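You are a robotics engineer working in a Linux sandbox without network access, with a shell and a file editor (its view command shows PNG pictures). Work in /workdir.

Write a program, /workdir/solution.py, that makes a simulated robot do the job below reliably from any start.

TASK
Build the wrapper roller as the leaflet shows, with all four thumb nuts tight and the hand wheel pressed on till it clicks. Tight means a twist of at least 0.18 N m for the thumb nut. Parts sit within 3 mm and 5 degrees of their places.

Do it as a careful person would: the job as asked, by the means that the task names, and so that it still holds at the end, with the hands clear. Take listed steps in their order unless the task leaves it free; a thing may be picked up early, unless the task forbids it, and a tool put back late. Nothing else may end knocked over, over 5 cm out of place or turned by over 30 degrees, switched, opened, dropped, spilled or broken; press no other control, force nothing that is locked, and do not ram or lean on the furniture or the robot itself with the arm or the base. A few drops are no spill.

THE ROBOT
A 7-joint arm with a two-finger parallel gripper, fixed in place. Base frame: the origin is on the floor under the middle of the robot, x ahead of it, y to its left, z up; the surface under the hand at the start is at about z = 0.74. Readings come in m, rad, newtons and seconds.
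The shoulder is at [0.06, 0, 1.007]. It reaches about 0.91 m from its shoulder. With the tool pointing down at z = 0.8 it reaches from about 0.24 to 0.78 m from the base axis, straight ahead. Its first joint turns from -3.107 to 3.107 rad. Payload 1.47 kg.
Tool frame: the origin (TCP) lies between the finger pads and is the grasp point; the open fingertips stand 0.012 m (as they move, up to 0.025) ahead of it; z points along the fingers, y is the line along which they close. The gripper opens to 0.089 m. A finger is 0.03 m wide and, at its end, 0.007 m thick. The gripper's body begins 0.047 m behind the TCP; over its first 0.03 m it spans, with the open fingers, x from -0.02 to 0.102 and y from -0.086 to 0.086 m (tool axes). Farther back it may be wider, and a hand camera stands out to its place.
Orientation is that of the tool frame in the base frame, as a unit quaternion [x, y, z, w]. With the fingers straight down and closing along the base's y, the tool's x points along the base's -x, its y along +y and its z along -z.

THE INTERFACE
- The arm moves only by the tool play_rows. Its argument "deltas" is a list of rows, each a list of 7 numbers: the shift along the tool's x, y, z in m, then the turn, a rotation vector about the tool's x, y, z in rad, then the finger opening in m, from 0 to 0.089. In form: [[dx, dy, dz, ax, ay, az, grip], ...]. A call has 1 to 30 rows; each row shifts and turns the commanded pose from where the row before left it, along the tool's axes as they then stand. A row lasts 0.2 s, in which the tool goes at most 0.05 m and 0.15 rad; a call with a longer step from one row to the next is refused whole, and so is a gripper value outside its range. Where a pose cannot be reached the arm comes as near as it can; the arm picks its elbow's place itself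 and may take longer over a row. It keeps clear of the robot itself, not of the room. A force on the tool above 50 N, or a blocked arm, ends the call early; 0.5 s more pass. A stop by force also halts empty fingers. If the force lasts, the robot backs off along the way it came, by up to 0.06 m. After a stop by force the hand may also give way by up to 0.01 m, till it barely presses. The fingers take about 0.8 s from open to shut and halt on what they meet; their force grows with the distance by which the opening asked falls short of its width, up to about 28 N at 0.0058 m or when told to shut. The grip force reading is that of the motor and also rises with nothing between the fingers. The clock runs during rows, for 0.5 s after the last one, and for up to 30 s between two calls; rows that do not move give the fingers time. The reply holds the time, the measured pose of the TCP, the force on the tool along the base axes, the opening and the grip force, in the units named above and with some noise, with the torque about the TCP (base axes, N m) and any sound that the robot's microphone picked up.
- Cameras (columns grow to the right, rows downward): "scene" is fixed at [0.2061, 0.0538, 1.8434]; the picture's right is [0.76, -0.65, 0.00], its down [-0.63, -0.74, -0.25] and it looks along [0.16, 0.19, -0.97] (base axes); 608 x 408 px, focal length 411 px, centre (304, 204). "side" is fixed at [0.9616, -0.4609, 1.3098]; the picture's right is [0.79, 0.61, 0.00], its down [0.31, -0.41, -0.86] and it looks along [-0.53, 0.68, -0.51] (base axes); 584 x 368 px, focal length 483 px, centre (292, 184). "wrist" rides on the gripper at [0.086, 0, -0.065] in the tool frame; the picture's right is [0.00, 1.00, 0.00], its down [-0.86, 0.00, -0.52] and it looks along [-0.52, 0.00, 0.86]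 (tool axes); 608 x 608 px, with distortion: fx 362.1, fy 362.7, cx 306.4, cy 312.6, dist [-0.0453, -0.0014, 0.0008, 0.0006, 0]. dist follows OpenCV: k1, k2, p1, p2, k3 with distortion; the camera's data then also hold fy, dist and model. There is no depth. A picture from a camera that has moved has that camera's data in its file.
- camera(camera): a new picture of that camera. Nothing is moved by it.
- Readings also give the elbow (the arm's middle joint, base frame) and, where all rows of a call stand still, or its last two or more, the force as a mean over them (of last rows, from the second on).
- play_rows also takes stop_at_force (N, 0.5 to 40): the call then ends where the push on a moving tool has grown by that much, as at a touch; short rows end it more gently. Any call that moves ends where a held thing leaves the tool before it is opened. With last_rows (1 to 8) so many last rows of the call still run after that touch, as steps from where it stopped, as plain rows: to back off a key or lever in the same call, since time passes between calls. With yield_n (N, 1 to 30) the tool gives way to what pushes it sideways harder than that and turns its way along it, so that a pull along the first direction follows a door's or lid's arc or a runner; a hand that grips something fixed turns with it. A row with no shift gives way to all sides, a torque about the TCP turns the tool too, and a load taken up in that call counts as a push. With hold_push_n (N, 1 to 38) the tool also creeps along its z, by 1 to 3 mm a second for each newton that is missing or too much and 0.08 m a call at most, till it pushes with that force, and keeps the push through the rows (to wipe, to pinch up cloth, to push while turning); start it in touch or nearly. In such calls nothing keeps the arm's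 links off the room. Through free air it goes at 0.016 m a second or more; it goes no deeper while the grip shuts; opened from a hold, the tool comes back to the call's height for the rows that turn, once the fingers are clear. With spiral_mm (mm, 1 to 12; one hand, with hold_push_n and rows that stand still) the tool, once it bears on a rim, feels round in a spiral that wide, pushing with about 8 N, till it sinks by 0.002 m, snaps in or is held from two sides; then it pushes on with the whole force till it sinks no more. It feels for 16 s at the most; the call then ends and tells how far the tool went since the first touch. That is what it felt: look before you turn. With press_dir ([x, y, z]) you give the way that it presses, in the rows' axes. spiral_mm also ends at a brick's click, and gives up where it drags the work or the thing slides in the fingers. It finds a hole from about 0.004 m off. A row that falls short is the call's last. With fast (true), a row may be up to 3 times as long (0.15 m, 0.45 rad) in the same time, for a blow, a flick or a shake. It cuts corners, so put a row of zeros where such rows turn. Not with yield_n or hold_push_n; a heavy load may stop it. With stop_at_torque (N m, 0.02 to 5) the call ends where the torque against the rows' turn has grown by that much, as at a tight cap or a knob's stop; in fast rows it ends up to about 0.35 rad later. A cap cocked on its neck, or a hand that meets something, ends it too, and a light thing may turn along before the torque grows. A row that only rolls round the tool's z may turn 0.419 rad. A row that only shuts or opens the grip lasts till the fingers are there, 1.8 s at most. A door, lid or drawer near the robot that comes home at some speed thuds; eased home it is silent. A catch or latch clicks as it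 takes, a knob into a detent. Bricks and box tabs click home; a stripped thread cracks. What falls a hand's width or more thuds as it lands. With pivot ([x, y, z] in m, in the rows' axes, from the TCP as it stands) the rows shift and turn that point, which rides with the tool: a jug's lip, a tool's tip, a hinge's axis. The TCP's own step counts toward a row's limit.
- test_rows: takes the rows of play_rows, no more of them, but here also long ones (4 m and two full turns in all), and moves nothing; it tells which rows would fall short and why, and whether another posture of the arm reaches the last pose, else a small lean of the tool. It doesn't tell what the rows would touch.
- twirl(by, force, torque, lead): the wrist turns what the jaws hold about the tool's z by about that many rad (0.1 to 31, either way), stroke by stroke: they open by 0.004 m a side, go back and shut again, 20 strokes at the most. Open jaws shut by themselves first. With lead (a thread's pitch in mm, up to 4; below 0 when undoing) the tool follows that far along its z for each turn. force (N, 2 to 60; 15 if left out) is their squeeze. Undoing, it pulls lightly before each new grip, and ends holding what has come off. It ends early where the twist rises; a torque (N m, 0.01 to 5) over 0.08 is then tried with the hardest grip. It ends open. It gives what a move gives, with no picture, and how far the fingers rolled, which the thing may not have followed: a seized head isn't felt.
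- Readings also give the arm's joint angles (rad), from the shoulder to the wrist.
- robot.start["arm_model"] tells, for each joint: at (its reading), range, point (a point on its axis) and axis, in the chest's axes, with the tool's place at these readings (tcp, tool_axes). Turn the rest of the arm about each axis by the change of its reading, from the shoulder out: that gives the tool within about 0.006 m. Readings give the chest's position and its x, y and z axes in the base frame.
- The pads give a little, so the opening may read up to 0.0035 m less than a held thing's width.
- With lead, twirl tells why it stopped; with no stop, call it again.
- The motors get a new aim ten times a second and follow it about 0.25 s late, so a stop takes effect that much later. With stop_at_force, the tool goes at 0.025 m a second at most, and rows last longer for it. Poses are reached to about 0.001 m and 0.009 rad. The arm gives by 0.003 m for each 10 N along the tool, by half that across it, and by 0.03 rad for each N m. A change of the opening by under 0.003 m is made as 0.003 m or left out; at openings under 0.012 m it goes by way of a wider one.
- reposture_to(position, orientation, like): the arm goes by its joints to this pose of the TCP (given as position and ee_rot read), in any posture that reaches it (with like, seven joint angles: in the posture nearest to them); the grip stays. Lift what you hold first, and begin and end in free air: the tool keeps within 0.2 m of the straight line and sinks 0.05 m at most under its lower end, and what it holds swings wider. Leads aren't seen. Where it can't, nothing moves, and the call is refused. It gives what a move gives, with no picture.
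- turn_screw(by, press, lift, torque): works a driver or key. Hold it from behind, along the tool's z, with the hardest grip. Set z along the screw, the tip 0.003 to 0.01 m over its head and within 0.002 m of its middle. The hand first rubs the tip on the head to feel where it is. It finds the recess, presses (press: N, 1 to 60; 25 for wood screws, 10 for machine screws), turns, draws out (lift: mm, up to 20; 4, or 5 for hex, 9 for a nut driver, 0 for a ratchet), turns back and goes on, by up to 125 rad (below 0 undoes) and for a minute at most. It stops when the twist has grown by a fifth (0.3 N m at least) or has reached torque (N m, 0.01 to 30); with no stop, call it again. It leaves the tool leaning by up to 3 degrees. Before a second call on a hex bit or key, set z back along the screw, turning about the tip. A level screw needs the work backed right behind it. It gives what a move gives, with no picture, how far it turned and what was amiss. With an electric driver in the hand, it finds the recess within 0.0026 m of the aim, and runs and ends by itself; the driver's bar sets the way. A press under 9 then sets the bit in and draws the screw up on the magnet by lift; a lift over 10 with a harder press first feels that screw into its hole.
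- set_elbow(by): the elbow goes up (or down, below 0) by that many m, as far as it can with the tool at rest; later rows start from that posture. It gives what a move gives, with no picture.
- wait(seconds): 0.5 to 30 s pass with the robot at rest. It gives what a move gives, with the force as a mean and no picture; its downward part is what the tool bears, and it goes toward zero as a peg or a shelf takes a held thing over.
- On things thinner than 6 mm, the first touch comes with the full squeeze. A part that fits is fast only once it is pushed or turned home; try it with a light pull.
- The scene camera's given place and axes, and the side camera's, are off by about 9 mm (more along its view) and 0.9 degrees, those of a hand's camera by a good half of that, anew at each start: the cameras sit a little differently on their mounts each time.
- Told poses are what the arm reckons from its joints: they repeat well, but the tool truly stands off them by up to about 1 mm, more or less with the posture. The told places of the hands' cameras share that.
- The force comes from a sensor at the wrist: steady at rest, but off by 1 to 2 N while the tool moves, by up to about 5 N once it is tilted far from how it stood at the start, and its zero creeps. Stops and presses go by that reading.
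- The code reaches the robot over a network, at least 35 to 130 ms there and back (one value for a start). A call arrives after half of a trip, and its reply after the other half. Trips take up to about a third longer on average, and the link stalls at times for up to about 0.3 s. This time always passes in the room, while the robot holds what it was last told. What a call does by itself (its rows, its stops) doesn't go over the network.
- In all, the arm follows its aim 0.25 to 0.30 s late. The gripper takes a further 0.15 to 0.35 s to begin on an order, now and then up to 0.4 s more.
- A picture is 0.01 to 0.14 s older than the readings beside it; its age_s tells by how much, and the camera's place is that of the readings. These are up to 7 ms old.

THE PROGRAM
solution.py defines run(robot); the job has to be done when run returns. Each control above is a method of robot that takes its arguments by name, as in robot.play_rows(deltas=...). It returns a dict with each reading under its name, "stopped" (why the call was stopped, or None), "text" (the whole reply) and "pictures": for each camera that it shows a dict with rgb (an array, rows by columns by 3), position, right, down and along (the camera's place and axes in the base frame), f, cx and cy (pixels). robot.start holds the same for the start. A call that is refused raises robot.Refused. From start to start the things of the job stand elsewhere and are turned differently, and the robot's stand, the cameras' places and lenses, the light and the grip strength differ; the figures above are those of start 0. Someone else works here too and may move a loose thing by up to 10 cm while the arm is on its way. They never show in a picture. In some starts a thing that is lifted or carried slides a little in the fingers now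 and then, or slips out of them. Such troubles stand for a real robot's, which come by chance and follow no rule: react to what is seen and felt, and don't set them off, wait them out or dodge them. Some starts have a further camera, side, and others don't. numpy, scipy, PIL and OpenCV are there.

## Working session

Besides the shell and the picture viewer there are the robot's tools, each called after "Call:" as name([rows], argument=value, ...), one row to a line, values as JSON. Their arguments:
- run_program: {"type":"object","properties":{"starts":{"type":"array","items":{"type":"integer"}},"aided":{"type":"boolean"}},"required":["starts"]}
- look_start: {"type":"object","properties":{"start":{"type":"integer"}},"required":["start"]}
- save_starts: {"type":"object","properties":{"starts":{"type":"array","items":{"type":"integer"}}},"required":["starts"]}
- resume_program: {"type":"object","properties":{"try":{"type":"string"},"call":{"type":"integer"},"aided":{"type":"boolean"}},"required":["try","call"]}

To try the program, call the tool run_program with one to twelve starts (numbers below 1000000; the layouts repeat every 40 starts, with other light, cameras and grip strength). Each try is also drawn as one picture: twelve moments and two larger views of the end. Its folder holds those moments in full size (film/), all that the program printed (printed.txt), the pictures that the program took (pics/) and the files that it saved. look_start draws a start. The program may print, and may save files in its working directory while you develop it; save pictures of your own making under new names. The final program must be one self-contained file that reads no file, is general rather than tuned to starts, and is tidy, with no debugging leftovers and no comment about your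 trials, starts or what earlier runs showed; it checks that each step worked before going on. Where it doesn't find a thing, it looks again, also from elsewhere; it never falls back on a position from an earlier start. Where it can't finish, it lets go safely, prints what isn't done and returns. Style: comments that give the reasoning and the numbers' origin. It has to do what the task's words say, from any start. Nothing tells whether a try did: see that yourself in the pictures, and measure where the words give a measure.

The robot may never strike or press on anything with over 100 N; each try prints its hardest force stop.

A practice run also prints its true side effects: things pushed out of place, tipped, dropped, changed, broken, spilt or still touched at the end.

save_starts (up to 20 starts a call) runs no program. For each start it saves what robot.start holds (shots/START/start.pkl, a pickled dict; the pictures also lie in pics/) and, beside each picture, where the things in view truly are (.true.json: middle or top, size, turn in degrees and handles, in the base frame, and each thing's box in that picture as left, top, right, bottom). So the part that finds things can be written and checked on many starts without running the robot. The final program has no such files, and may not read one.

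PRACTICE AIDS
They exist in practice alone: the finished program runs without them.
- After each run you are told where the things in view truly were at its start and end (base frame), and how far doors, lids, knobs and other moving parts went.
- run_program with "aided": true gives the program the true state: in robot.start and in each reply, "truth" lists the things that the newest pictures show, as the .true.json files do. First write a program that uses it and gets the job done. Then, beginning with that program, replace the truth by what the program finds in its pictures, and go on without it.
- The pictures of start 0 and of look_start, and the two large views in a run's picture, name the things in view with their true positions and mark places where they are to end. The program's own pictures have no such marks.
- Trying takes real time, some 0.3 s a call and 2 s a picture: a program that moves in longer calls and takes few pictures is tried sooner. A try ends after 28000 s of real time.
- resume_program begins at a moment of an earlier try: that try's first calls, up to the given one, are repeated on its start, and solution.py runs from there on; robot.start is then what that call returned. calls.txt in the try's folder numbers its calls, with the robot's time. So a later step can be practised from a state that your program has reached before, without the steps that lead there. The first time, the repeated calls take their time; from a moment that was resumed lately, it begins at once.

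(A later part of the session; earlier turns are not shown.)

View /workdir/v/a.png

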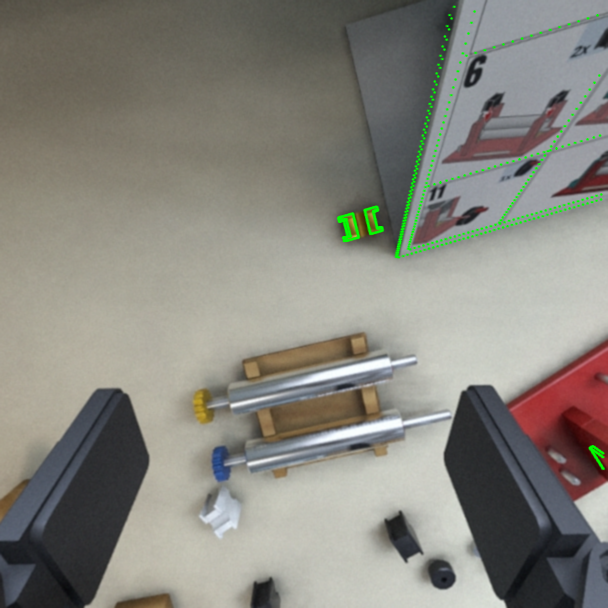

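```bash
cd /workdir; ls; wc -l src/*.py; cat src/40_arm.py
```

```text
__pycache__
base.py
cal.pkl
ds.py
dv.py
ed.py
ev.py
geo.py
lg.sh
lst.py
m_frame.py
m_parts.py
mfit.py
mk.sh
mont.py
pf.pkl
pf2.pkl
pics
rl.sh
runs
rv.py
shots
solution.py
src
st.py
start0
t.py
t10.py
t11.py
t12.py
t13.py
t14.py
t15.py
t16.py
t17.py
t18.py
t19.py
t2.py
t20.py
t21.py
t3.py
t4.py
t5.py
t6.py
t7.py
t8.py
t9.py
v
    76 src/10_geom.py
   181 src/20_shapes.py
   264 src/25_kinds.py
   370 src/30_vision.py
   205 src/40_arm.py
   275 src/45_plan.py
   258 src/48_scout.py
   277 src/50_job.py
    79 src/x_arm0.py
    31 src/x_common.py
    39 src/x_data.py
    39 src/x_drop.py
    14 src/x_exp.py
    71 src/x_log.py
    10 src/x_mech.py
  2189 total


# --------------------------------------------------------------------------
# The arm
# --------------------------------------------------------------------------

# Link sizes, as they follow from the joints' places in the arm's model.
SHOULDER = np.array([60.0, 0.0, 1007.0])
UPPER_ARM, FOREARM = 297.7, 351.2
FOREARM_CRANK = 0.223               # the forearm's own axis against its chord
WRIST_BACK, WRIST_ASIDE = 247.0, 76.0   # the sixth joint, seen from the TCP
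ROLL_LIMIT = 2.9                    # the last joint ends at 3.05 rad


def azimuth_of(point):
    return np.arctan2(point[1], point[0] - SHOULDER[0])


def polar(T):
    """A tool pose as azimuth, radius, height, lean (2) and roll. Straight
    lines in these swing round the robot and never cross the wrist's stop."""
    azimuth = azimuth_of(T[:3, 3])
    local = pose(yaw=-azimuth) @ T
    axis = np.cross(-UP, local[:3, 2])
    lean = axis / max(norm(axis), 1e-9) * np.arccos(np.clip(-local[2, 2], -1, 1))
    return np.array([azimuth, norm(T[:2, 3] - SHOULDER[:2]), T[2, 3], *lean[:2], yaw_of(spin(-lean) @ local)])


def from_polar(p):
    azimuth, radius, z, lean_x, lean_y, roll = p
    turned = spin([lean_x, lean_y, 0]) @ downward([0, 0, 0], roll + np.pi)
    return pose(*SHOULDER[:2], 0, azimuth) @ shifted(turned, [radius, 0, z])


def posture(T):
    """The sixth joint's place, seen from the shoulder, and the forearm's direction, with the elbow up."""
    z = T[:3, 2]
    d = T[:3, 3] - WRIST_BACK * z - SHOULDER
    across = d - (d @ z) * z
    wrist = d - WRIST_ASIDE * across / norm(across)
    span = norm(wrist)
    bend = np.arccos(min(1.0, (span ** 2 + FOREARM ** 2 - UPPER_ARM ** 2) / (2 * span * FOREARM)))
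    pitch = np.arcsin(wrist[2] / span) - bend - FOREARM_CRANK
    return wrist, np.r_[np.cos(pitch) * wrist[:2] / norm(wrist[:2]), np.sin(pitch)]


def arm_boxes(T):
    """Cubes round the wrist and the forearm, in the tool's axes."""
    wrist, forearm = posture(T)
    middles = apply(inv(T), SHOULDER + wrist - np.outer([0, 90, 180], forearm))
    return np.repeat(middles, 2, 1) + [-48, 48] * 3


def spare_reach(T):
    """How many mm the elbow could still stretch; negative where the pose is
    out of reach, folds the wrist too far or lies beyond the wrist's roll."""
    wrist, forearm = posture(T)
    roll = np.arctan2(forearm @ T[:3, 1], forearm @ T[:3, 0])
    plain_roll = polar(T)[5]
    if max(abs(roll), abs(plain_roll)) > ROLL_LIMIT or abs(roll - plain_roll) > 1.2:
        return -1e3
    if forearm @ T[:3, 2] > 0.97 or norm(wrist[:2]) < 175:
        return -1e3
    return UPPER_ARM + FOREARM - norm(wrist)


def within_reach(T):
    """The pose, leant outward about the TCP as far as its reach needs."""
    p = polar(T)
    for _ in range(25):
        if not -500 < spare_reach(from_polar(p)) < 8:
            break
        p[4] -= 0.02
    return from_polar(p)


def arc(a, b):
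    """Row-sized steps from one polar pose to another, all within reach."""
    d = b - a
    length = norm([d[0] * max(a[1], b[1]), d[1], d[2]])
    n = int(np.ceil(max(length / 38, (abs(d[0] + d[5]) + norm(d[3:5])) / 0.13)))
    return [within_reach(from_polar(a + d * (i + 1) / n)) for i in range(n)]


def swing(start, goal, height, radius=1e3):
    """The way between two poses at a height, drawn in to `radius` meanwhile."""
    a, b = polar(start), polar(goal)
    a[2], b[2] = max(a[2], height), max(b[2], height)
    drawn_in = [np.r_[p[0], min(p[1], radius), p[2:]] for p in (a, b)]
    corners = [a] + drawn_in + [b]
    return [within_reach(from_polar(a))] + [T for p, q in zip(corners, corners[1:]) for T in arc(p, q)]


class Setback(Exception):
    """A step did not work; the program looks again and tries anew."""


class Unfinished(Exception):
    """The job cannot be carried on."""


class Arm:
    """Moves the tool by rows. Rows add up on the commanded pose, so that is
    kept here (`aim`) beside the measured one (`pose`)."""

    def __init__(self, robot):
        self.robot = robot
        self.heard = ''
        self.load = 0.0         # the width of what the fingers hold
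        self.read(robot.start)
        self.aim, self.grip = self.pose, WIDEST

    def read(self, reply):
        self.reply = reply
        self.pose = rigid(Rotation.from_quat(reply['ee_rot']).as_matrix(), 1e3 * np.array(reply['position']))
        self.opening = 1e3 * reply['opening']
        self.heard += ''.join(line for line in reply['text'].splitlines() if line.startswith('heard'))
        if self.load and (self.opening < self.load / 2 or 'left the tool' in str(reply['stopped'])):
            self.load, self.aim = 0.0, self.pose
            raise Setback('a part slipped out of the fingers')

    def play(self, rows, **options):
        """True if the rows ran to their end."""
        self.read(self.robot.play_rows(deltas=np.array(rows, float).tolist(), **options))
        ended = not self.reply['stopped']
        if not ended or 'hold_push_n' in options or norm(self.pose[:3, 3] - self.aim[:3, 3]) > 8:
            self.aim = self.pose
        return ended

    def feel(self, *goals, step=40.0, **options):
        """Straight lines through the goals; False if something stops the tool.
        Rows stay under the 50 mm and 0.15 rad that are allowed."""
        rows, aims, last = [], [], self.aim
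        for goal in goals:
            n = int(max(norm(goal[:3, 3] - last[:3, 3]) / step, norm(rotvec(inv(last) @ goal)) / 0.14)) + 1
            for T in [between(last, goal, (i + 1) / n) for i in range(n)]:
                d = inv(last) @ T
                rows.append([*d[:3, 3] / 1e3, *rotvec(d), self.grip / 1e3])
                aims.append(T)
                last = T
        for i in range(0, len(rows), 30):
            self.aim = aims[i:i + 30][-1]
            if not self.play(rows[i:i + 30], **options):
                return False
        return True

    def move(self, *goals, **options):
        if not self.feel(*goals, **options):
            raise Setback(f"a move was stopped: {self.reply['stopped']}")

    def rest(self):
        """After a move the arm creeps on by a mm or so."""
        self.read(self.robot.wait(seconds=0.5))

    def settle(self, goal):
        """Brings the measured pose onto the goal, which a plain move misses by up to 1 mm."""
        for _ in range(4):
            self.rest()
            self.aim, error = self.pose, inv(self.pose) @ goal
            if norm(error[:3, 3]) < 0.35 and norm(rotvec(error)) < 0.005:
                return
            self.move(goal, stop_at_force=8)
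        self.aim = self.pose
        if norm(error[:3, 3]) > 4 or norm(rotvec(error)) > 0.06:
            raise Setback('the arm falls short of a pose')

    def unwind(self):
        """Near half a turn, only the last joint's reading tells which way round the wrist is wound."""
        self.move(self.aim @ spin([0, 0, -0.4 * self.reply['joint angles'][6]]))

    def travel(self, way, goal):
        """Up to the way's start, along it and down to the goal."""
        way = arc(polar(self.aim), polar(way[0])) + way[1:]
        for i in range(0, len(way), 18):
            self.move(*way[i:i + 18])
            self.raise_elbow()
        # A few mrad of error in `aim` grow to mm over a swing; take most of that back.
        self.aim = between(self.aim, self.pose, 0.7)
        self.move(*arc(polar(self.aim), polar(goal))[:-1], goal)

    def raise_elbow(self):
        """Rows let the elbow wander sideways, which eats into the wrist's roll."""
        q = [float(angle) for angle in self.reply['joint angles']]
        if abs(q[2]) > 0.25:
            q[0], q[2], q[4], q[6] = float(polar(self.aim)[0]), 0.0, 0.0, float(-polar(self.aim)[5])
            with contextlib.suppress(self.robot.Refused):
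                self.read(self.robot.reposture_to(
                    position=(self.aim[:3, 3] / 1e3).tolist(), like=q,
                    orientation=Rotation.from_matrix(self.aim[:3, :3]).as_quat().tolist()))

    def fingers(self, opening):
        if min(opening, WIDEST) != self.grip:
            self.grip = min(opening, WIDEST)
            self.play([[0, 0, 0, 0, 0, 0, self.grip / 1e3]])

    def spiral(self, direction):
        """Feels round for the hole while pressing along a direction of the room."""
        self.play([[0, 0, 0, 0, 0, 0, self.grip / 1e3]] * 3, hold_push_n=10, spiral_mm=3,
                  press_dir=(direction @ self.pose[:3, :3]).tolist())

    def twirl(self, angle, torque):
        """Screws down by an angle; returns why it ended early, if it did."""
        self.read(self.robot.twirl(by=angle, torque=torque))
        self.aim, self.grip = self.pose, self.opening
        return self.reply['stopped'] or ''
```

```bash
cd /workdir; cat src/45_plan.py
```

```text
# --------------------------------------------------------------------------
# Planning: which hold, which way, which view
# --------------------------------------------------------------------------

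AMPLE = 12.0            # more room than this brings nothing
SPARE_REACH = 6.0       # nearer to full stretch the arm gets sluggish
GAPE = 12.0             # the fingers open this much wider than what they take
LEAST_DIP = 0.46        # the tool points at least 27 degrees under the level
HOOK_OPENING = 50.0     # the fingers, as they go down behind the frame's plate
NO_POINTS = np.zeros((0, 3))


class Obstacles:
    """Points that the hand keeps away from. Near the things that it works
    on (`close`), whose place is known best, 6 mm less will do. `failures` are
    poses of the tool at which something went wrong."""

    def __init__(self, things, strangers, failures, close):
        self.failures = failures
        skins = [t.skin() for t in things] + [strangers]
        slack = [6.0 if t in close else -4.0 if t.kind is LEAFLET else 0.0 for t in things] + [3.0]
        order = np.argsort(np.vstack(skins)[:, 2])
        self.points, self.slack = np.vstack(skins)[order], np.repeat(slack, [len(X) for X in skins])[order]

    def room(self, tool, boxes):
        """The least gap between the hand's boxes and anything else."""
        if tool[2, 2] > -0.9:
            boxes = np.vstack([boxes, arm_boxes(tool)])
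        lowest = floor_gap(tool, boxes)
        first = np.searchsorted(self.points[:, 2], lowest - 25)
        P, slack, room = apply(inv(tool), self.points[first:]), self.slack[first:], min(25, 3 * (lowest - TABLE))
        low, high = boxes[:, 0::2], boxes[:, 1::2]
        near = ((P > low.min(0) - 25) & (P < high.max(0) + 25)).all(1)
        gaps = np.maximum(low - P[near, None], P[near, None] - high).max(2).min(1) + slack[near]
        return gaps.min(initial=room)

    def doubt(self, tool):
        """A cost for each failure within 8 mm and 12 degrees."""
        return 8 * sum((abs(tool - T) < [0.2, 0.2, 0.2, 8]).all() for T in self.failures)

    def merit(self, tools, boxes, need):
        """The room at the tightest of some poses; None if it or the reach falls short."""
        least = AMPLE
        if tools[0][2, 2] > -LEAST_DIP or any(spare_reach(tool) < SPARE_REACH for tool in tools):
            return None
        for tool in tools:
            least = min(least, self.room(tool, boxes))
            if least < need:
                return None
        return least


def best_turn(kind, T, hold, way, gape, obstacles, need):
    """The merit of the best among a part's like poses, and the tool's pose for it."""
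    found, tools = None, [T @ turn @ hold.tool for turn in kind.alike]
    # Other things being equal, the fingers close level and the wrist is in the middle of its roll.
    tools = [(12 * abs(tool[2, 1]) + 0.3 * abs(polar(tool)[5]) + obstacles.doubt(tool), tool)
             for tool in tools if tool[2, 2] < -LEAST_DIP]
    for cost, tool in sorted(tools, key=lambda o: o[0]):
        if found and found[0] >= AMPLE - cost:
            break
        merit = obstacles.merit(way(tool), hand_boxes(hold.width + gape), need)
        found = best([found, merit and (merit - cost, tool)])
    return found


def pick_way(tool):
    return [tool, shifted(tool, 25 * UP), tool @ pose(z=-35), tool @ pose(z=-70)]


def clear_of_table(T, ways):
    """Of the holds of a part at a pose over z = 0, the best for each direction of the tool."""
    found = {}
    for hold in ways:
        tool = T @ hold.tool
        if tool[2, 2] < -LEAST_DIP and floor_gap(tool, hand_boxes(hold.width)) > 2:
            found.setdefault((hold.tool[:3, :3].round(2) + 0.0).tobytes() + bytes([int(hold.width)]), hold)
    return list(found.values())


def holds_of(thing):
    if thing.upright():
        return thing.kind.holds
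    T = shifted(thing.pose, -TABLE * UP)
    return [h for h in pinches(thing.shape, T[2, :3]) if floor_gap(T @ h.tool, hand_boxes(h.width)) > 2]


def turnings(thing, ways):
    """Ways to bring a part nearer to its handiest stance, best first: the hold, the
    pose in which it is let go and the stance that it then takes. The hand leans one
    way to take it and the other way to put it; the last 14 degrees it may fall."""
    shape, up, home = thing.shape, thing.pose[2, :3], thing.kind.stances[0][2, :3]
    options = []
    for stance in thing.kind.stances:
        goal = stance[2, :3]
        if goal @ home > up @ home - 0.2:
            rest, short, shorter = (lying(shape, goal + share * up) for share in (0, 0.25, 0.4))
            falls_home = goal @ up < 0.5 and apply(shorter, shape.centre)[2] > apply(short, shape.centre)[2]
            for extra, T in enumerate([rest, short][:1 + falls_home]):
                options += [(hold.cost + extra + 8 * (T @ hold.tool)[2, 2] - 30 * goal @ home, hold, T, stance)
                            for hold in clear_of_table(T, ways)]
    return [o[1:] for o in sorted(options, key=lambda o: o[0])]


def onward_holds(kind, stance):
    """Some holds with which the work would go on from a stance."""
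    thing, home = Thing(kind, pose(z=TABLE) @ stance), kind.stances[0][2, :3]
    if stance is kind.stances[0]:
        return clear_of_table(stance, holds_of(thing))[:1]
    return [hold for hold, _, goal in turnings(thing, holds_of(thing)) if (goal - stance)[2, :3] @ home > 0.2][:4]


def reach_to_nuts(F):
    """The reach to spare at the farthest nut of a frame at this pose. Other parts
    can be put in with a leaning tool, but the nuts are twirled by an upright one."""
    places = [apply(F @ seat, [0, 0, 35]) for kind, seat in STEPS if kind is NUT]
    return min(spare_reach(downward(place, azimuth_of(place) + np.pi)) for place in places)


def lowered(way, first, last, clear):
    """A level way, let down as far as it stays clear, but with one hump at most:
    what slips out of a high hand bounces far. It leads from height `first` to `last`."""
    needs, floor = [first], min(first, last) + 15
    for A, B in zip(way, way[1:]):
        drop, tools = 0, [between(A, B, share) for share in (0, 0.5, 1)]
        while A[2, 3] - drop - 10 > floor and all(clear(shifted(T, -(drop + 10) * UP)) for T in tools):
            drop += 10
        needs.append(A[2, 3] - drop)
    needs = np.maximum(needs, needs[1:] + [last])
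    heights = np.minimum(np.maximum.accumulate(needs), np.maximum.accumulate(needs[::-1])[::-1])
    corners = [polar(shifted(T, (z - T[2, 3]) * UP)) for T, z in zip(way, heights)]
    return [from_polar(corners[0])] + [T for p, q in zip(corners, corners[1:]) for T in arc(p, q)]


class Plan:
    """Take the thing with the tool at `grasp`, and bring it to `goal`: a pose
    in the frame's axes, or on the table for a stop on the way."""

    def __init__(self, thing, hold, grasp, release, frame=None):
        self.thing, self.hold, self.frame = thing, hold, frame
        self.early, self.tries = thing.kind.early, 0
        self.in_hand = self.as_taken = inv(grasp) @ thing.pose
        self.goal = (inv(frame.pose) if frame else pose()) @ release @ self.in_hand

    def grasp(self):
        return self.thing.pose @ inv(self.in_hand)

    def release(self):
        return (self.frame.pose if self.frame else pose()) @ self.goal @ inv(self.in_hand)

    def follow(self, tool):
        self.thing.pose = tool @ self.in_hand
        return self.thing


class Planner:
    def __init__(self, sight):
        self.sight = sight
        self.strangers, self.failures = NO_POINTS, []
        self.patch = None           # where the parts were laid out: surely table

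    def obstacles(self, but=None, close=()):
        return Obstacles([t for t in self.sight.things if t is not but], self.strangers, self.failures, close)

    def built(self, thing):
        return self.obstacles(thing, [t for t in self.sight.things if t.seat is not None])

    def direct(self, thing, frame, seat, need):
        """The best plan that brings the thing to its seat in one go."""
        kind, chosen = thing.kind, None
        if not thing.upright() and thing.pose[2, :3] @ kind.stances[0][2, :3] < 0.97:
            return None
        around, built = self.obstacles(close=[thing, thing.stand]), self.built(thing)
        way_in = np.outer(steps(kind.early / norm(kind.entry), 1, 0.3), frame.pose[:3, :3] @ kind.entry)
        ways = holds_of(thing)
        for hold in ways if thing.upright() else clear_of_table(kind.stances[0], ways):
            if chosen and chosen[0] >= 2 * AMPLE - hold.cost:
                break
            put = best_turn(kind, frame.pose @ seat, hold, lambda T: [shifted(T, d) for d in way_in], 1, built, 4.5)
            take = put and best_turn(kind, thing.pose, hold, pick_way, GAPE, around, need)
            if take:
                chosen = best([chosen, (take[0] + put[0] - hold.cost, Plan(thing, hold, take[1], put[1], frame))])
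        return chosen and chosen[1]

    def spots(self, thing, avoid):
        """Free places on the table within easy reach, the near and roomy ones first."""
        X = np.stack(np.meshgrid(steps(-300, 800, 15), steps(-700, 700, 15), [TABLE]), -1).reshape(-1, 3)
        radius = norm(X[:, :2] - SHOULDER[:2], axis=1)
        X = X[(self.patch.depth(X) > thing.shape.radius) & (radius > 360) & (radius < 660)]
        points = np.vstack([self.obstacles(thing).points, avoid])
        gaps = cKDTree(points[:, :2]).query(X[:, :2])[0] - thing.shape.radius
        order = np.argsort(norm(X - thing.middle(), axis=1) / 30 - gaps.clip(None, 60))
        return X[order[gaps[order] > 0]][:80:5]

    def put_down(self, thing, hold, grasp, rest, stance, onward, spots):
        """A plan that lets the thing go at one of the spots, turned so that it can be taken again."""
        around, boxes = self.obstacles(thing), hand_boxes(hold.width + GAPE)
        for spot in spots:
            places = [pose(*spot, yaw) @ pose(*-apply(rest, thing.shape.middle)[:2]) for yaw in steps(0, 6, 0.3)]
            found = None
            for place in sorted(places, key=lambda P: abs(polar(P @ rest @ hold.tool)[5])):
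                release = place @ rest @ hold.tool
                if around.merit(pick_way(release), boxes, 5):
                    again = best(best_turn(thing.kind, place @ stance, h, pick_way, GAPE, around, 5) for h in onward)
                    found = best([found, (again and again[0] if onward else 0, release)])
                if found and found[0] > AMPLE - 1:
                    break
            if found:
                return Plan(thing, hold, grasp, found[1])
        return None

    def relay(self, thing, need, avoid=NO_POINTS):
        """A plan that sets the thing down where and how it is easier to take."""
        around, spots, onward = self.obstacles(close=[thing, thing.stand]), self.spots(thing, avoid), {}
        for hold, rest, stance in turnings(thing, holds_of(thing)):
            take = best_turn(thing.kind, thing.pose, hold, pick_way, GAPE, around, need)
            if take:
                if id(stance) not in onward:
                    onward[id(stance)] = onward_holds(thing.kind, stance)
                plan = self.put_down(thing, hold, take[1], rest, stance, onward[id(stance)], spots)
                if plan:
                    return plan
        return None

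    def put_away(self, held):
        """A plan that gets a part out of the hand, however it sits there."""
        thing, spots = held.thing, self.spots(held.thing, NO_POINTS)
        hold = Hold(inv(held.in_hand), held.hold.point, held.hold.width, 0)
        plans = (self.put_down(thing, hold, thing.pose @ hold.tool, rest, stance, onward, spots)
                 for _, rest, stance in turnings(thing, [hold]) + [(hold, lying(thing.shape, thing.pose[2, :3]), None)]
                 for onward in ([] if stance is None else onward_holds(thing.kind, stance), []))
        plan = next(filter(None, plans), None)
        if not plan:
            raise Unfinished(f'there is no place for the {thing.kind.name}')
        return plan

    def pull(self, frame):
        """The tool's pose with its fingertips 13 mm behind the frame's plate, and the
        least pull that brings all nuts within reach; None if there is no such way."""
        side = np.sign((frame.pose[:3, 3] - SHOULDER) @ frame.pose[:3, 1])
        inward, around = -side * frame.pose[:3, 1], self.obstacles(close=[frame])
        distance = next((d for d in range(2, 140, 2) if reach_to_nuts(shifted(frame.pose, d * inward)) > 10), None)
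        behind = apply(frame.pose, [-5, side * ((side * PLATE.corners[:, 1]).max() + 13), 2.5])
        for lean in np.radians([20, 25, 15, 30, 10, 35]) if distance else []:
            tool = downward(behind, np.arctan2(inward[1], inward[0]), -lean) @ pose(15, 0, -tip_length(HOOK_OPENING))
            if around.merit([tool, shifted(tool, 25 * UP)], hand_boxes(HOOK_OPENING), 5):
                return tool, distance * inward
        return None

    def route(self, start, goal, opening, load=None):
        """The lowest swing that keeps the hand and its load clear of everything."""
        around, boxes = self.obstacles(load), hand_boxes(round(opening))
        if load:
            corners = apply(inv(start) @ load.pose, load.shape.corners)
            boxes = np.vstack([boxes, np.c_[corners.min(0), corners.max(0)].ravel()])
        lowest, options = max(start[2, 3], goal[2, 3]), []
        for height, radius in itertools.product(steps(lowest, max(lowest, 1150), 20), (1e3, 560)):
            way = swing(start, goal, height, radius)
            room = min(around.room(between(A, B, share), boxes)
                       for A, B in zip(way, way[1:] + way[-1:]) for share in (0, 0.5))
            if room > 18:
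                return lowered(way, start[2, 3], goal[2, 3], lambda T: around.room(T, boxes) > 22) if load else way
            options.append((room - height / 50, way))
        return best(options)[1]

    def eyes(self, target, distance, tilts, headings):
        """Poses within reach and clear of everything from which the camera looks at a point."""
        around, mount = self.obstacles(), self.sight.mount
        for heading, tilt in itertools.product(np.radians(headings), np.radians(tilts)):
            tool = downward([0, 0, 0], azimuth_of(target) + heading, tilt)
            tool = shifted(tool, target - apply(tool @ mount, [0, 0, distance]))
            if spare_reach(tool) > 10 and around.room(tool, SWEEP) > 12:
                yield tool
```

```bash
cd /workdir; cat src/50_job.py
```

```text
# --------------------------------------------------------------------------
# Building
# --------------------------------------------------------------------------

TWIST = 0.26            # N m that a nut is twirled to; 0.18 are asked
TIGHT = 0.21            # N m that it must then be seen to bear: 0.18 and the sensor's noise


class Job(Scout):
    def __init__(self, robot):
        super().__init__(robot)
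        self.placed = None      # the plan whose part was let go at the present seat

    def choose(self, kind, seat):
        """Best a part goes straight to its seat; else it is set down where
        it is handier; else a neighbour is cleared out of the way."""
        planner, things = self.planner, sorted(self.loose([kind]), key=lambda t: t.relays)
        plans = itertools.chain(
            (planner.direct(t, self.frame, seat, 1.5 if t.relays else 5) for t in things),
            (planner.relay(t, 5) for t in things),
            (planner.direct(t, self.frame, seat, 1.5) for t in things),
            (planner.relay(t, 1.5) for t in things),
            (planner.relay(t, 1.5, near) for near in (things[0].skin(), self.frame.skin())
             for t in self.loose() if t.kind is not kind and t.relays < 2 and cKDTree(near).query(t.middle())[0] < 90))
        plan = next(filter(None, plans), None)
        if not plan or plan.thing.relays > 6:
            raise Unfinished(f'no {kind.name} can be taken')
        return plan

    def take(self, plan):
        """Looks at the part once more from 90 mm off, grips it and lifts it."""
        arm, thing = self.arm, plan.thing
        self.set_fingers(plan.hold.width + GAPE)
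        expected = thing.middle()
        view = self.look(within_reach(plan.grasp() @ pose(z=-90)))
        support = self.sight.best_fit(thing, [view], [thing.pose], ON_TABLE)
        if support < 0.35 or norm(thing.middle() - expected) > 6:
            self.lose(thing)
            raise Setback(f'the {thing.kind.name} was not at its place')
        try:
            arm.move(plan.grasp() @ pose(z=-35), stop_at_force=8)
            arm.settle(plan.grasp() @ pose(z=-35))
            self.grip(plan)
        except Setback:
            self.planner.failures.append(plan.grasp())
            self.lose(thing)
            raise
        arm.move(shifted(arm.aim, 25 * UP), step=10)

    def grip(self, plan):
        self.arm.move(plan.grasp(), step=10, stop_at_force=6)
        self.arm.fingers(0)
        if abs(self.arm.opening - plan.hold.width) > min(4, 0.7 * plan.hold.width):
            raise Setback(f'the fingers missed the {plan.thing.kind.name}')
        self.held, self.arm.load = plan, self.arm.opening

    def lower(self, goal, along, force, beyond=3):
        """Moves on till the touch; returns how far the tool stands short of the goal."""
        self.arm.feel(shifted(goal, beyond * along), step=5, stop_at_force=force)
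        return (goal[:3, 3] - self.arm.pose[:3, 3]) @ along

    def release(self, gape):
        width, self.arm.load, self.held = self.arm.load, 0, None
        self.arm.fingers(width + gape)

    def set_down(self, plan):
        self.held, thing = plan, plan.thing
        self.see_load(self.look(within_reach(shifted(plan.release(), 30 * UP))))
        self.lower(plan.release(), -UP, 4)
        self.release(GAPE)
        thing.pose, thing.stand, thing.unsure = plan.goal, None, True
        thing.relays += 1
        self.arm.move(self.arm.aim @ pose(z=-35), step=15)

    def insert(self, plan):
        """Lines the part up over its seat, by two looks at it and the frame together."""
        arm, kind = self.arm, plan.thing.kind
        entry, boxes = self.frame.pose[:3, :3] @ kind.entry, hand_boxes(plan.hold.width + 1)
        plan.tries += 1
        self.go(within_reach(shifted(plan.release(), entry + 25 * UP)))
        for _ in range(2):
            view = self.look()
            self.see_frame([view])
            if self.see_load(view) < 0.33 or not self.planner.built(plan.thing).merit(
                    [shifted(plan.release(), plan.early * UP), shifted(plan.release(), entry)], boxes, 2):
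                raise Setback(f'the {kind.name} has slid too far in the fingers')
            arm.move(shifted(plan.release(), entry), step=10, stop_at_force=6)
        arm.settle(shifted(plan.release(), entry))
        self.push_home(plan)

    def push_home(self, plan):
        """Where the part catches on a rim, a spiral finds the way in."""
        arm, kind = self.arm, plan.thing.kind
        along = -self.frame.pose[:3, :3] @ kind.entry / norm(kind.entry)
        goal, arm.heard = shifted(plan.release(), plan.early * UP), ''
        for force in (12, 16, 20) if kind is WHEEL else (8, 8, 10):
            short = self.lower(goal, along, force, force / 2 if kind is WHEEL else 0 if plan.early else 3)
            if short >= kind.slack and 'snap' not in arm.heard:
                arm.spiral(along)
                short = (goal - arm.pose)[:3, 3] @ along
            if 'snap' in arm.heard if kind is WHEEL else short < kind.slack:
                break
        else:
            # What does not come out again under a light pull is let go and looked at.
            if arm.feel(shifted(arm.aim, (short + plan.early - norm(kind.entry)) * along), step=3, stop_at_force=8):
                raise Setback(f'the {kind.name} did not go home')
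        # Less room is left beside the feed table than beside the others.
        self.release(3.5 if kind is FEED else 6)
        self.place(plan)
        arm.move(shifted(arm.aim, (40 if kind is WHEEL else kind.entry[2] + 12) * UP), step=15)

    def place(self, plan):
        self.placed, plan.thing.seat, plan.thing.pose = plan, plan.goal, self.frame.pose @ plan.goal

    def push_again(self, plan):
        """Grips a part that stands proud of its seat, high enough to bring it all the way home."""
        plan.in_hand = plan.as_taken = inv(shifted(plan.grasp(), plan.early * UP)) @ plan.thing.pose
        plan.early = 0
        self.set_fingers(plan.hold.width + 6)
        self.go(shifted(plan.grasp(), 45 * UP))
        self.grip(plan)
        self.placed = plan.thing.seat = None
        self.push_home(plan)

    def over_stud(self, nut, tips, heading):
        return downward(apply(self.frame.pose, [*nut.seat[:2, 3], tips + tip_length(26)]), heading)

    def tighten(self, nut):
        """Twirls the nut down, two turns at a time. The fingertips stay 2 mm over
        the yoke's block, which leaves them 4 mm of the nut at the end."""
        arm, tips, heading = self.arm, 139.8, azimuth_of(nut.middle()) + np.pi
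        self.set_fingers(38)
        self.go(self.over_stud(nut, 160, heading))
        for _ in range(9):
            arm.fingers(max(arm.grip, 38))
            arm.move(*arc(polar(arm.aim), polar(self.over_stud(nut, tips, heading))), step=10)
            arm.settle(self.over_stud(nut, tips, heading))
            stop = arm.twirl(4 * np.pi, TWIST)
            if 'nothing' in stop:
                tips -= 1.5
            elif stop:
                nut.seat[2, 3], nut.tight = NUT_DOWN, self.is_tight(nut)
                if nut.tight:
                    return arm.move(shifted(arm.aim, 35 * UP), step=15)
                tips += 0.7
        raise Setback('a thumb nut did not come tight')

    def is_tight(self, nut):
        """Measures the twist with a deep grip, for which there is room beside the
        yoke's block as long as the fingers close within 13 degrees of the rollers' axis."""
        arm = self.arm
        heading = min(yaw_of(self.frame.pose) + np.radians([103, 283]),
                      key=lambda h: abs(polar(self.over_stud(nut, 142, h))[5] + 0.2))
        arm.fingers(38)
        arm.move(*arc(polar(arm.aim), polar(self.over_stud(nut, 142, heading))))
        arm.settle(self.over_stud(nut, 142, heading))
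        arm.move(self.over_stud(nut, 133.5, heading), step=5, stop_at_force=5)
        zero = arm.reply['ft_torque'][2]
        arm.fingers(0)
        for _ in range(10):
            arm.move(arm.aim @ spin([0, 0, 0.045]))
            arm.rest()
            tight = arm.reply['ft_torque'][2] - zero > TIGHT
            if tight:
                break
        arm.fingers(38)
        arm.move(shifted(arm.aim, 9 * UP), step=5)
        return tight

    def draw_frame_in(self):
        """Hooks the fingertips behind the plate and slides the frame within reach."""
        arm, frame = self.arm, self.frame
        hook, pull = self.planner.pull(frame)
        swept = np.vstack([frame.skin() + share * pull for share in (0, 0.5, 1)])
        for thing in self.loose():
            plan = patch(swept).depth(thing.skin()).max() > -10 and self.planner.relay(thing, 1.5, swept)
            if plan and thing.relays < 2:
                self.take(plan)
                return self.set_down(plan)
        self.set_fingers(HOOK_OPENING)
        self.see_frame([self.look(within_reach(shifted(hook, 90 * UP)))])
        hook, pull = self.planner.pull(frame)
        arm.move(shifted(hook, 25 * UP), stop_at_force=8)
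        arm.settle(shifted(hook, 25 * UP))
        arm.move(hook, step=5, stop_at_force=5)
        # The stretched arm gives by 10 mm and rides up on the plate, so strokes are short.
        way, stroke = pull / norm(pull), min(norm(pull), 16)
        arm.feel(shifted(hook, (17 + 1.3 * stroke) * way), step=3, stop_at_force=35)
        frame.pose = shifted(frame.pose, stroke * way)
        arm.move(shifted(arm.aim, -18 * way + 6 * UP), step=5)
        arm.move(shifted(arm.aim, 90 * UP), step=15)
        self.see_frame([self.look()])

    def back_off(self):
        """After a setback: notes a loss, and gets the hand into free air."""
        arm, plan = self.arm, self.held
        if plan and not arm.load:
            self.held, thing = None, plan.follow(arm.pose)
            if plan.frame and norm((arm.pose - plan.release())[:2, 3]) < 10:
                self.place(plan)
            else:
                self.lose(thing)
        elif not plan:
            arm.fingers(max(arm.grip, arm.opening + 6))
        if arm.pose[2, 3] < TABLE + 200:
            arm.feel(within_reach(shifted(arm.aim, 40 * UP)), step=10)

    def advance(self, kind, seat):
        """Does what a step needs next, as things stand; True once it is seen to be done."""
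        if self.held:
            if self.held.frame and self.held.tries < 2:
                self.insert(self.held)
            else:
                self.planner.failures.append(self.held.release())
                self.set_down(self.planner.put_away(self.held))
        elif self.placed:
            thing = self.placed.thing
            offset = self.inspect(thing)
            if offset is None:
                self.placed = None
                self.lose(thing)
            elif kind is NUT and not (thing.tight and offset < IN_PLACE):
                self.tighten(thing)
            elif offset >= IN_PLACE:
                self.push_again(self.placed)
            else:
                self.placed = None
                return True
        elif self.lost_at is not None or not self.loose([kind]):
            self.search(kind)
        elif any(t.unsure for t in self.loose([kind])):
            self.examine(next(t for t in self.loose([kind]) if t.unsure))
        elif reach_to_nuts(self.frame.pose) < SPARE_REACH and self.planner.pull(self.frame):
            self.draw_frame_in()
        else:
            plan = self.choose(kind, seat)
            self.take(plan)
            if not plan.frame:
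                self.set_down(plan)
        return False

    def build_in(self, kind, seat):
        troubled = False
        for _ in range(40):
            try:
                if troubled:
                    troubled = False
                    self.back_off()
                if self.advance(kind, seat):
                    return
            except (Setback, self.robot.Refused) as setback:
                print(f'Setback: {setback}')
                troubled = True
        raise Unfinished(f'the {kind.name} could not be built in')

    def withdraw(self):
        """Sets down what the hand still holds, and takes the hand clear."""
        with contextlib.suppress(Setback, Unfinished, self.robot.Refused):
            if self.held and self.arm.load:
                self.set_down(self.planner.put_away(self.held))
        self.arm.load = 0
        self.arm.feel(within_reach(shifted(self.arm.aim, 60 * UP)))


def run(robot):
    job, undone = Job(robot), list(STEPS)
    try:
        job.survey()
        while undone:
            job.build_in(*undone[0])
            undone.pop(0)
        print('The wrapper roller is built.')
    except (Setback, Unfinished, robot.Refused) as reason:
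        print(f"Stopped: {reason}. Not done: {', '.join(kind.name for kind, _ in undone)}.")
    job.withdraw()
```

```bash
cd /workdir; cat src/10_geom.py src/20_shapes.py
```

```text
import contextlib
import copy
import functools
import itertools

import cv2
import numpy as np
from scipy.spatial import cKDTree
from scipy.spatial.transform import Rotation


# --------------------------------------------------------------------------
# Poses: 4 x 4 matrices, lengths in mm, angles in rad
# --------------------------------------------------------------------------

UP = np.array([0.0, 0.0, 1.0])
inv = np.linalg.inv
norm = np.linalg.norm


def pose(x=0.0, y=0.0, z=0.0, yaw=0.0):
    c, s = np.cos(yaw), np.sin(yaw)
    return np.array([[c, -s, 0, x], [s, c, 0, y], [0, 0, 1, z], [0, 0, 0, 1.0]])


def rigid(rotation, position=(0, 0, 0)):
    T = np.eye(4)
    T[:3, :3], T[:3, 3] = rotation, position
    return T


def spin(rotvec, about=(0, 0, 0)):
    """A turn by a rotation vector about a point."""
    R = cv2.Rodrigues(np.array(rotvec, float))[0]
    return rigid(R, about - R @ about)


def twist(v):
    return rigid(cv2.Rodrigues(np.array(v[3:], float))[0], v[:3])


def shifted(T, d):
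    return rigid(T[:3, :3], T[:3, 3] + d)


def apply(T, X):
    return np.asarray(X, float) @ T[:3, :3].T + T[:3, 3]


def rotvec(R):
    return Rotation.from_matrix(R[:3, :3]).as_rotvec()


def yaw_of(T):
    return np.arctan2(T[1, 0], T[0, 0])


def wrap(angle):
    return (angle + np.pi) % (2 * np.pi) - np.pi


def downward(position, heading, tilt=0.0):
    """The tool pointing down, its camera looking toward `heading`; a tilt
    above 0 swings the fingers that way too."""
    h = np.array([np.cos(heading), np.sin(heading), 0])
    return rigid(np.c_[-h, np.cross(UP, h), -UP], position) @ spin([0, -tilt, 0])


def between(A, B, share):
    T = A @ spin(rotvec(inv(A) @ B) * share)
    return rigid(T[:3, :3], A[:3, 3] + share * (B[:3, 3] - A[:3, 3]))


def best(options):
    """Of pairs of merit and choice, the best that has a merit; else None."""
    return max((o for o in options if o and o[0] is not None), key=lambda o: o[0], default=None)


# --------------------------------------------------------------------------
# Shapes: bundles of convex prisms, with points along their edges and skin
# --------------------------------------------------------------------------

AXES = {'z': [0, 1, 2], 'x': [2, 0, 1]}


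def steps(low, high, step):
    return np.linspace(low, high, int(np.ceil((high - low) / step)) + 1)


def circle(u, v, radius, corners=20):
    angles = np.arange(corners) * 2 * np.pi / corners
    return np.c_[u + radius * np.cos(angles), v + radius * np.sin(angles)]


class Prism:
    """A convex, anticlockwise polygon in (x, y), drawn out along z; or one in
    (y, z), drawn out along x. Each edge is two ends and its faces' normals."""

    def __init__(self, polygon, low, high, axis='z'):
        def lifted(flat, level):
            return np.c_[flat, np.full(len(flat), level)][:, AXES[axis]]

        polygon = np.array(polygon, float)
        foot, top, up = lifted(polygon, low), lifted(polygon, high), UP[AXES[axis]]
        sides = np.cross(np.roll(foot, -1, 0) - foot, up)
        sides /= norm(sides, axis=1)[:, None]
        ups = np.tile(up, (len(foot), 1))
        self.corners = np.vstack([foot, top])
        self.normals = np.vstack([sides, up, -up])
        self.offsets = np.r_[(sides * foot).sum(1), high, -low]
        self.edges = np.vstack([np.stack([foot, np.roll(foot, -1, 0), sides, -ups], 1),
                                np.stack([top, np.roll(top, -1, 0), sides, ups], 1),
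                                np.stack([foot, top, sides, np.roll(sides, 1, 0)], 1)])

    def depth(self, X):
        """How far inside the points lie."""
        return (self.offsets - X @ self.normals.T).min(1)

    def skin(self, step):
        """Points on the surface: a grid, its outer layer pulled onto the faces."""
        spans = [steps(a, b, step) for a, b in zip(self.corners.min(0), self.corners.max(0))]
        X = np.stack(np.meshgrid(*spans), -1).reshape(-1, 3)
        X = X[abs(self.depth(X)) < 0.6 * step]
        face = (self.offsets - X @ self.normals.T).argmin(1)
        X = X + self.normals[face] * self.depth(X)[:, None]
        return X[self.depth(X) > -0.2]


def box(x0, x1, y0, y1, z0, z1):
    (x0, x1), (y0, y1) = sorted([x0, x1]), sorted([y0, y1])
    return Prism([(x0, y0), (x1, y0), (x1, y1), (x0, y1)], z0, z1)


def rod(u, v, radius, low, high, axis='z', corners=20):
    return Prism(circle(u, v, radius, corners), low, high, axis)


def patch(points):
    """The smallest convex area of the table's plane that holds the points."""
    return Prism(cv2.convexHull(np.float32(points)[:, None, :2].copy())[:, 0], -1e4, 1e4)


def mark(points, normal=UP):
    """A line on a face, such as the rim of a hole or a printed line."""
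    points = np.array(points, float)
    normals = np.tile(normal, (len(points) - 1, 1))
    return np.stack([points[:-1], points[1:], normals, normals], 1)


def hole(u, v, radius, level, axis='z', side=1):
    rim = np.c_[circle(u, v, radius, 12), np.full(12, level)][:, AXES[axis]]
    return mark([*rim, rim[0]], side * UP[AXES[axis]])


class Shape:
    """The first prisms, `painted` of them, have the colour that the thing is known
    by. `grooves` only take away the edges that they cut through."""

    def __init__(self, prisms, marks=(), step=1.5, grooves=(), painted=1):
        self.prisms = prisms
        self.corners = np.vstack([p.corners for p in prisms])
        self.middle = (self.corners.min(0) + self.corners.max(0)) / 2
        self.core = prisms[0].corners.mean(0)
        self.radius = norm(self.corners - self.middle, axis=1).max()
        a, b, n1, n2 = np.vstack([p.edges for p in prisms] + list(marks)).transpose(1, 0, 2)
        lengths = norm(b - a, axis=1)
        counts = np.maximum(1, np.round(lengths / step)).astype(int)
        i = np.repeat(np.arange(len(a)), counts)
        shares = np.concatenate([(np.arange(n) + 0.5) / n for n in counts])
        X, n1, n2 = a[i] + (b - a)[i] * shares[:, None], n1[i], n2[i]
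        # A bend under 40 degrees belongs to a round face and shows only as its outline.
        bend = (n1 * n2).sum(1)
        sharp = (bend < 0.75) | (bend > 0.999)
        # Where two prisms join flush, no edge shows.
        left, right, ahead = (self.holds(X + 0.3 * d) for d in (n1 - n2, n2 - n1, n1 + n2))
        real = ~((left ^ right) & ~ahead & (bend < 0.75))
        for groove in grooves:
            real &= groove.depth(X) < 0.3
        self.points, self.n1, self.n2, self.sharp = X[real], n1[real], n2[real], sharp[real]
        self.spans = ((b - a) / counts[:, None])[i][real]
        self.skin = np.vstack([p.skin(2 * step) for p in prisms])
        self.painted = np.vstack([p.skin(self.radius / 12) for p in prisms[:painted]])
        self.centre = self.skin.mean(0)     # near enough to its centre of mass

    def holds(self, X):
        return np.any([p.depth(X) > 0 for p in self.prisms], 0)

    def hides(self, X, eye):
        """Which points are hidden from the eye by this shape."""
        rays = (eye - X) / norm(eye - X, axis=1)[:, None]
        near = norm(np.cross(self.middle - X, rays), axis=1) < self.radius
        hidden = np.zeros(len(X), bool)
        if near.any():
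            X, rays = X[near], rays[near]
            for p in self.prisms:
                slope = rays @ p.normals.T
                slope[abs(slope) < 1e-9] = 1e-9
                meet = (p.offsets - 0.15 - X @ p.normals.T) / slope
                enters, leaves = np.where(slope < 0, meet, 0).max(1), np.where(slope > 0, meet, 1e9).min(1)
                hidden[near] |= (enters.clip(0) < leaves) & (enters < norm(eye - X, axis=1))
        return hidden

    def paint(self, up):
        """Painted points on top. Colour tells only there, where the light falls."""
        X = self.painted[self.holds(self.painted - up) & ~self.holds(self.painted + up)]
        X = X[~self.hides(X, 1e5 * up)]
        return X if len(X) else self.painted

    def outline(self, eye):
        """The edge points that an eye sees, as indices."""
        one, other = (((eye - self.points) * n).sum(1) > 0 for n in (self.n1, self.n2))
        i = np.flatnonzero(np.where(self.sharp, one | other, one ^ other))
        return i[~self.hides(self.points[i], eye)]


# --------------------------------------------------------------------------
# The hand, in tool axes
# --------------------------------------------------------------------------

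WIDEST = 89.0


def tip_length(opening):
    """The fingers swing on 55 mm links, so their tips run ahead as they shut:
    12 mm beyond the TCP when open, 25 mm when shut."""
    return np.sqrt(55 ** 2 - (35.5 - (WIDEST - opening) / 2) ** 2) - 30.0


@functools.lru_cache
def hand_boxes(opening):
    """Rows of x0, x1, y0, y1, z0, z1: pads, fingers, links, then the body. The outer
    links are bent; they stand out 86 mm when open and still 60 mm when shut."""
    y, z = opening / 2, tip_length(opening)
    finger = [(-15, 15, y, y + 7.5, z - 14, z), (-16, 16, y, y + 11, z - 38, z - 14),
              (-16, 16, y + 3, y + 23, z - 52, z - 38), (-19, 19, y + 3, y + 41, z - 59, z - 52),
              (-19, 19, y + 3, 60 + 26 * opening / WIDEST, -110, z - 59)]
    mirrored = [(x0, x1, -y1, -y0, z0, z1) for x0, x1, y0, y1, z0, z1 in finger]
    return np.array(finger + mirrored + [
        (-20, 27, -38, 38, -65, -47), (-23, 30, -45, 45, -110, -65),    # palm
        (27, 70, -16, 16, -110, -62), (70, 102, -16, 16, -100, -50),    # bracket, camera
        (-62, 45, -45, 45, -160, -85), (-55, 55, -55, 55, -300, -160)])  # motor box, wrist


# All that the fingers sweep as they open and shut.
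SWEEP = np.vstack([hand_boxes(WIDEST), [-16, 16, -45, 45, -47, 25]])


def floor_gap(tool, boxes):
    """The height of the boxes' lowest corner over z = 0."""
    return tool[2, 3] + np.minimum(boxes[:, 0::2] * tool[2, :3], boxes[:, 1::2] * tool[2, :3]).sum(1).min()


@functools.lru_cache
def finger_shape(opening):
    """What of the hand stands in the camera's view, with a little to spare."""
    boxes = hand_boxes(opening)[:10] + [-1, 1, 0, 0, 0, 1]
    return Shape([box(*b) for b in boxes], step=50)
```

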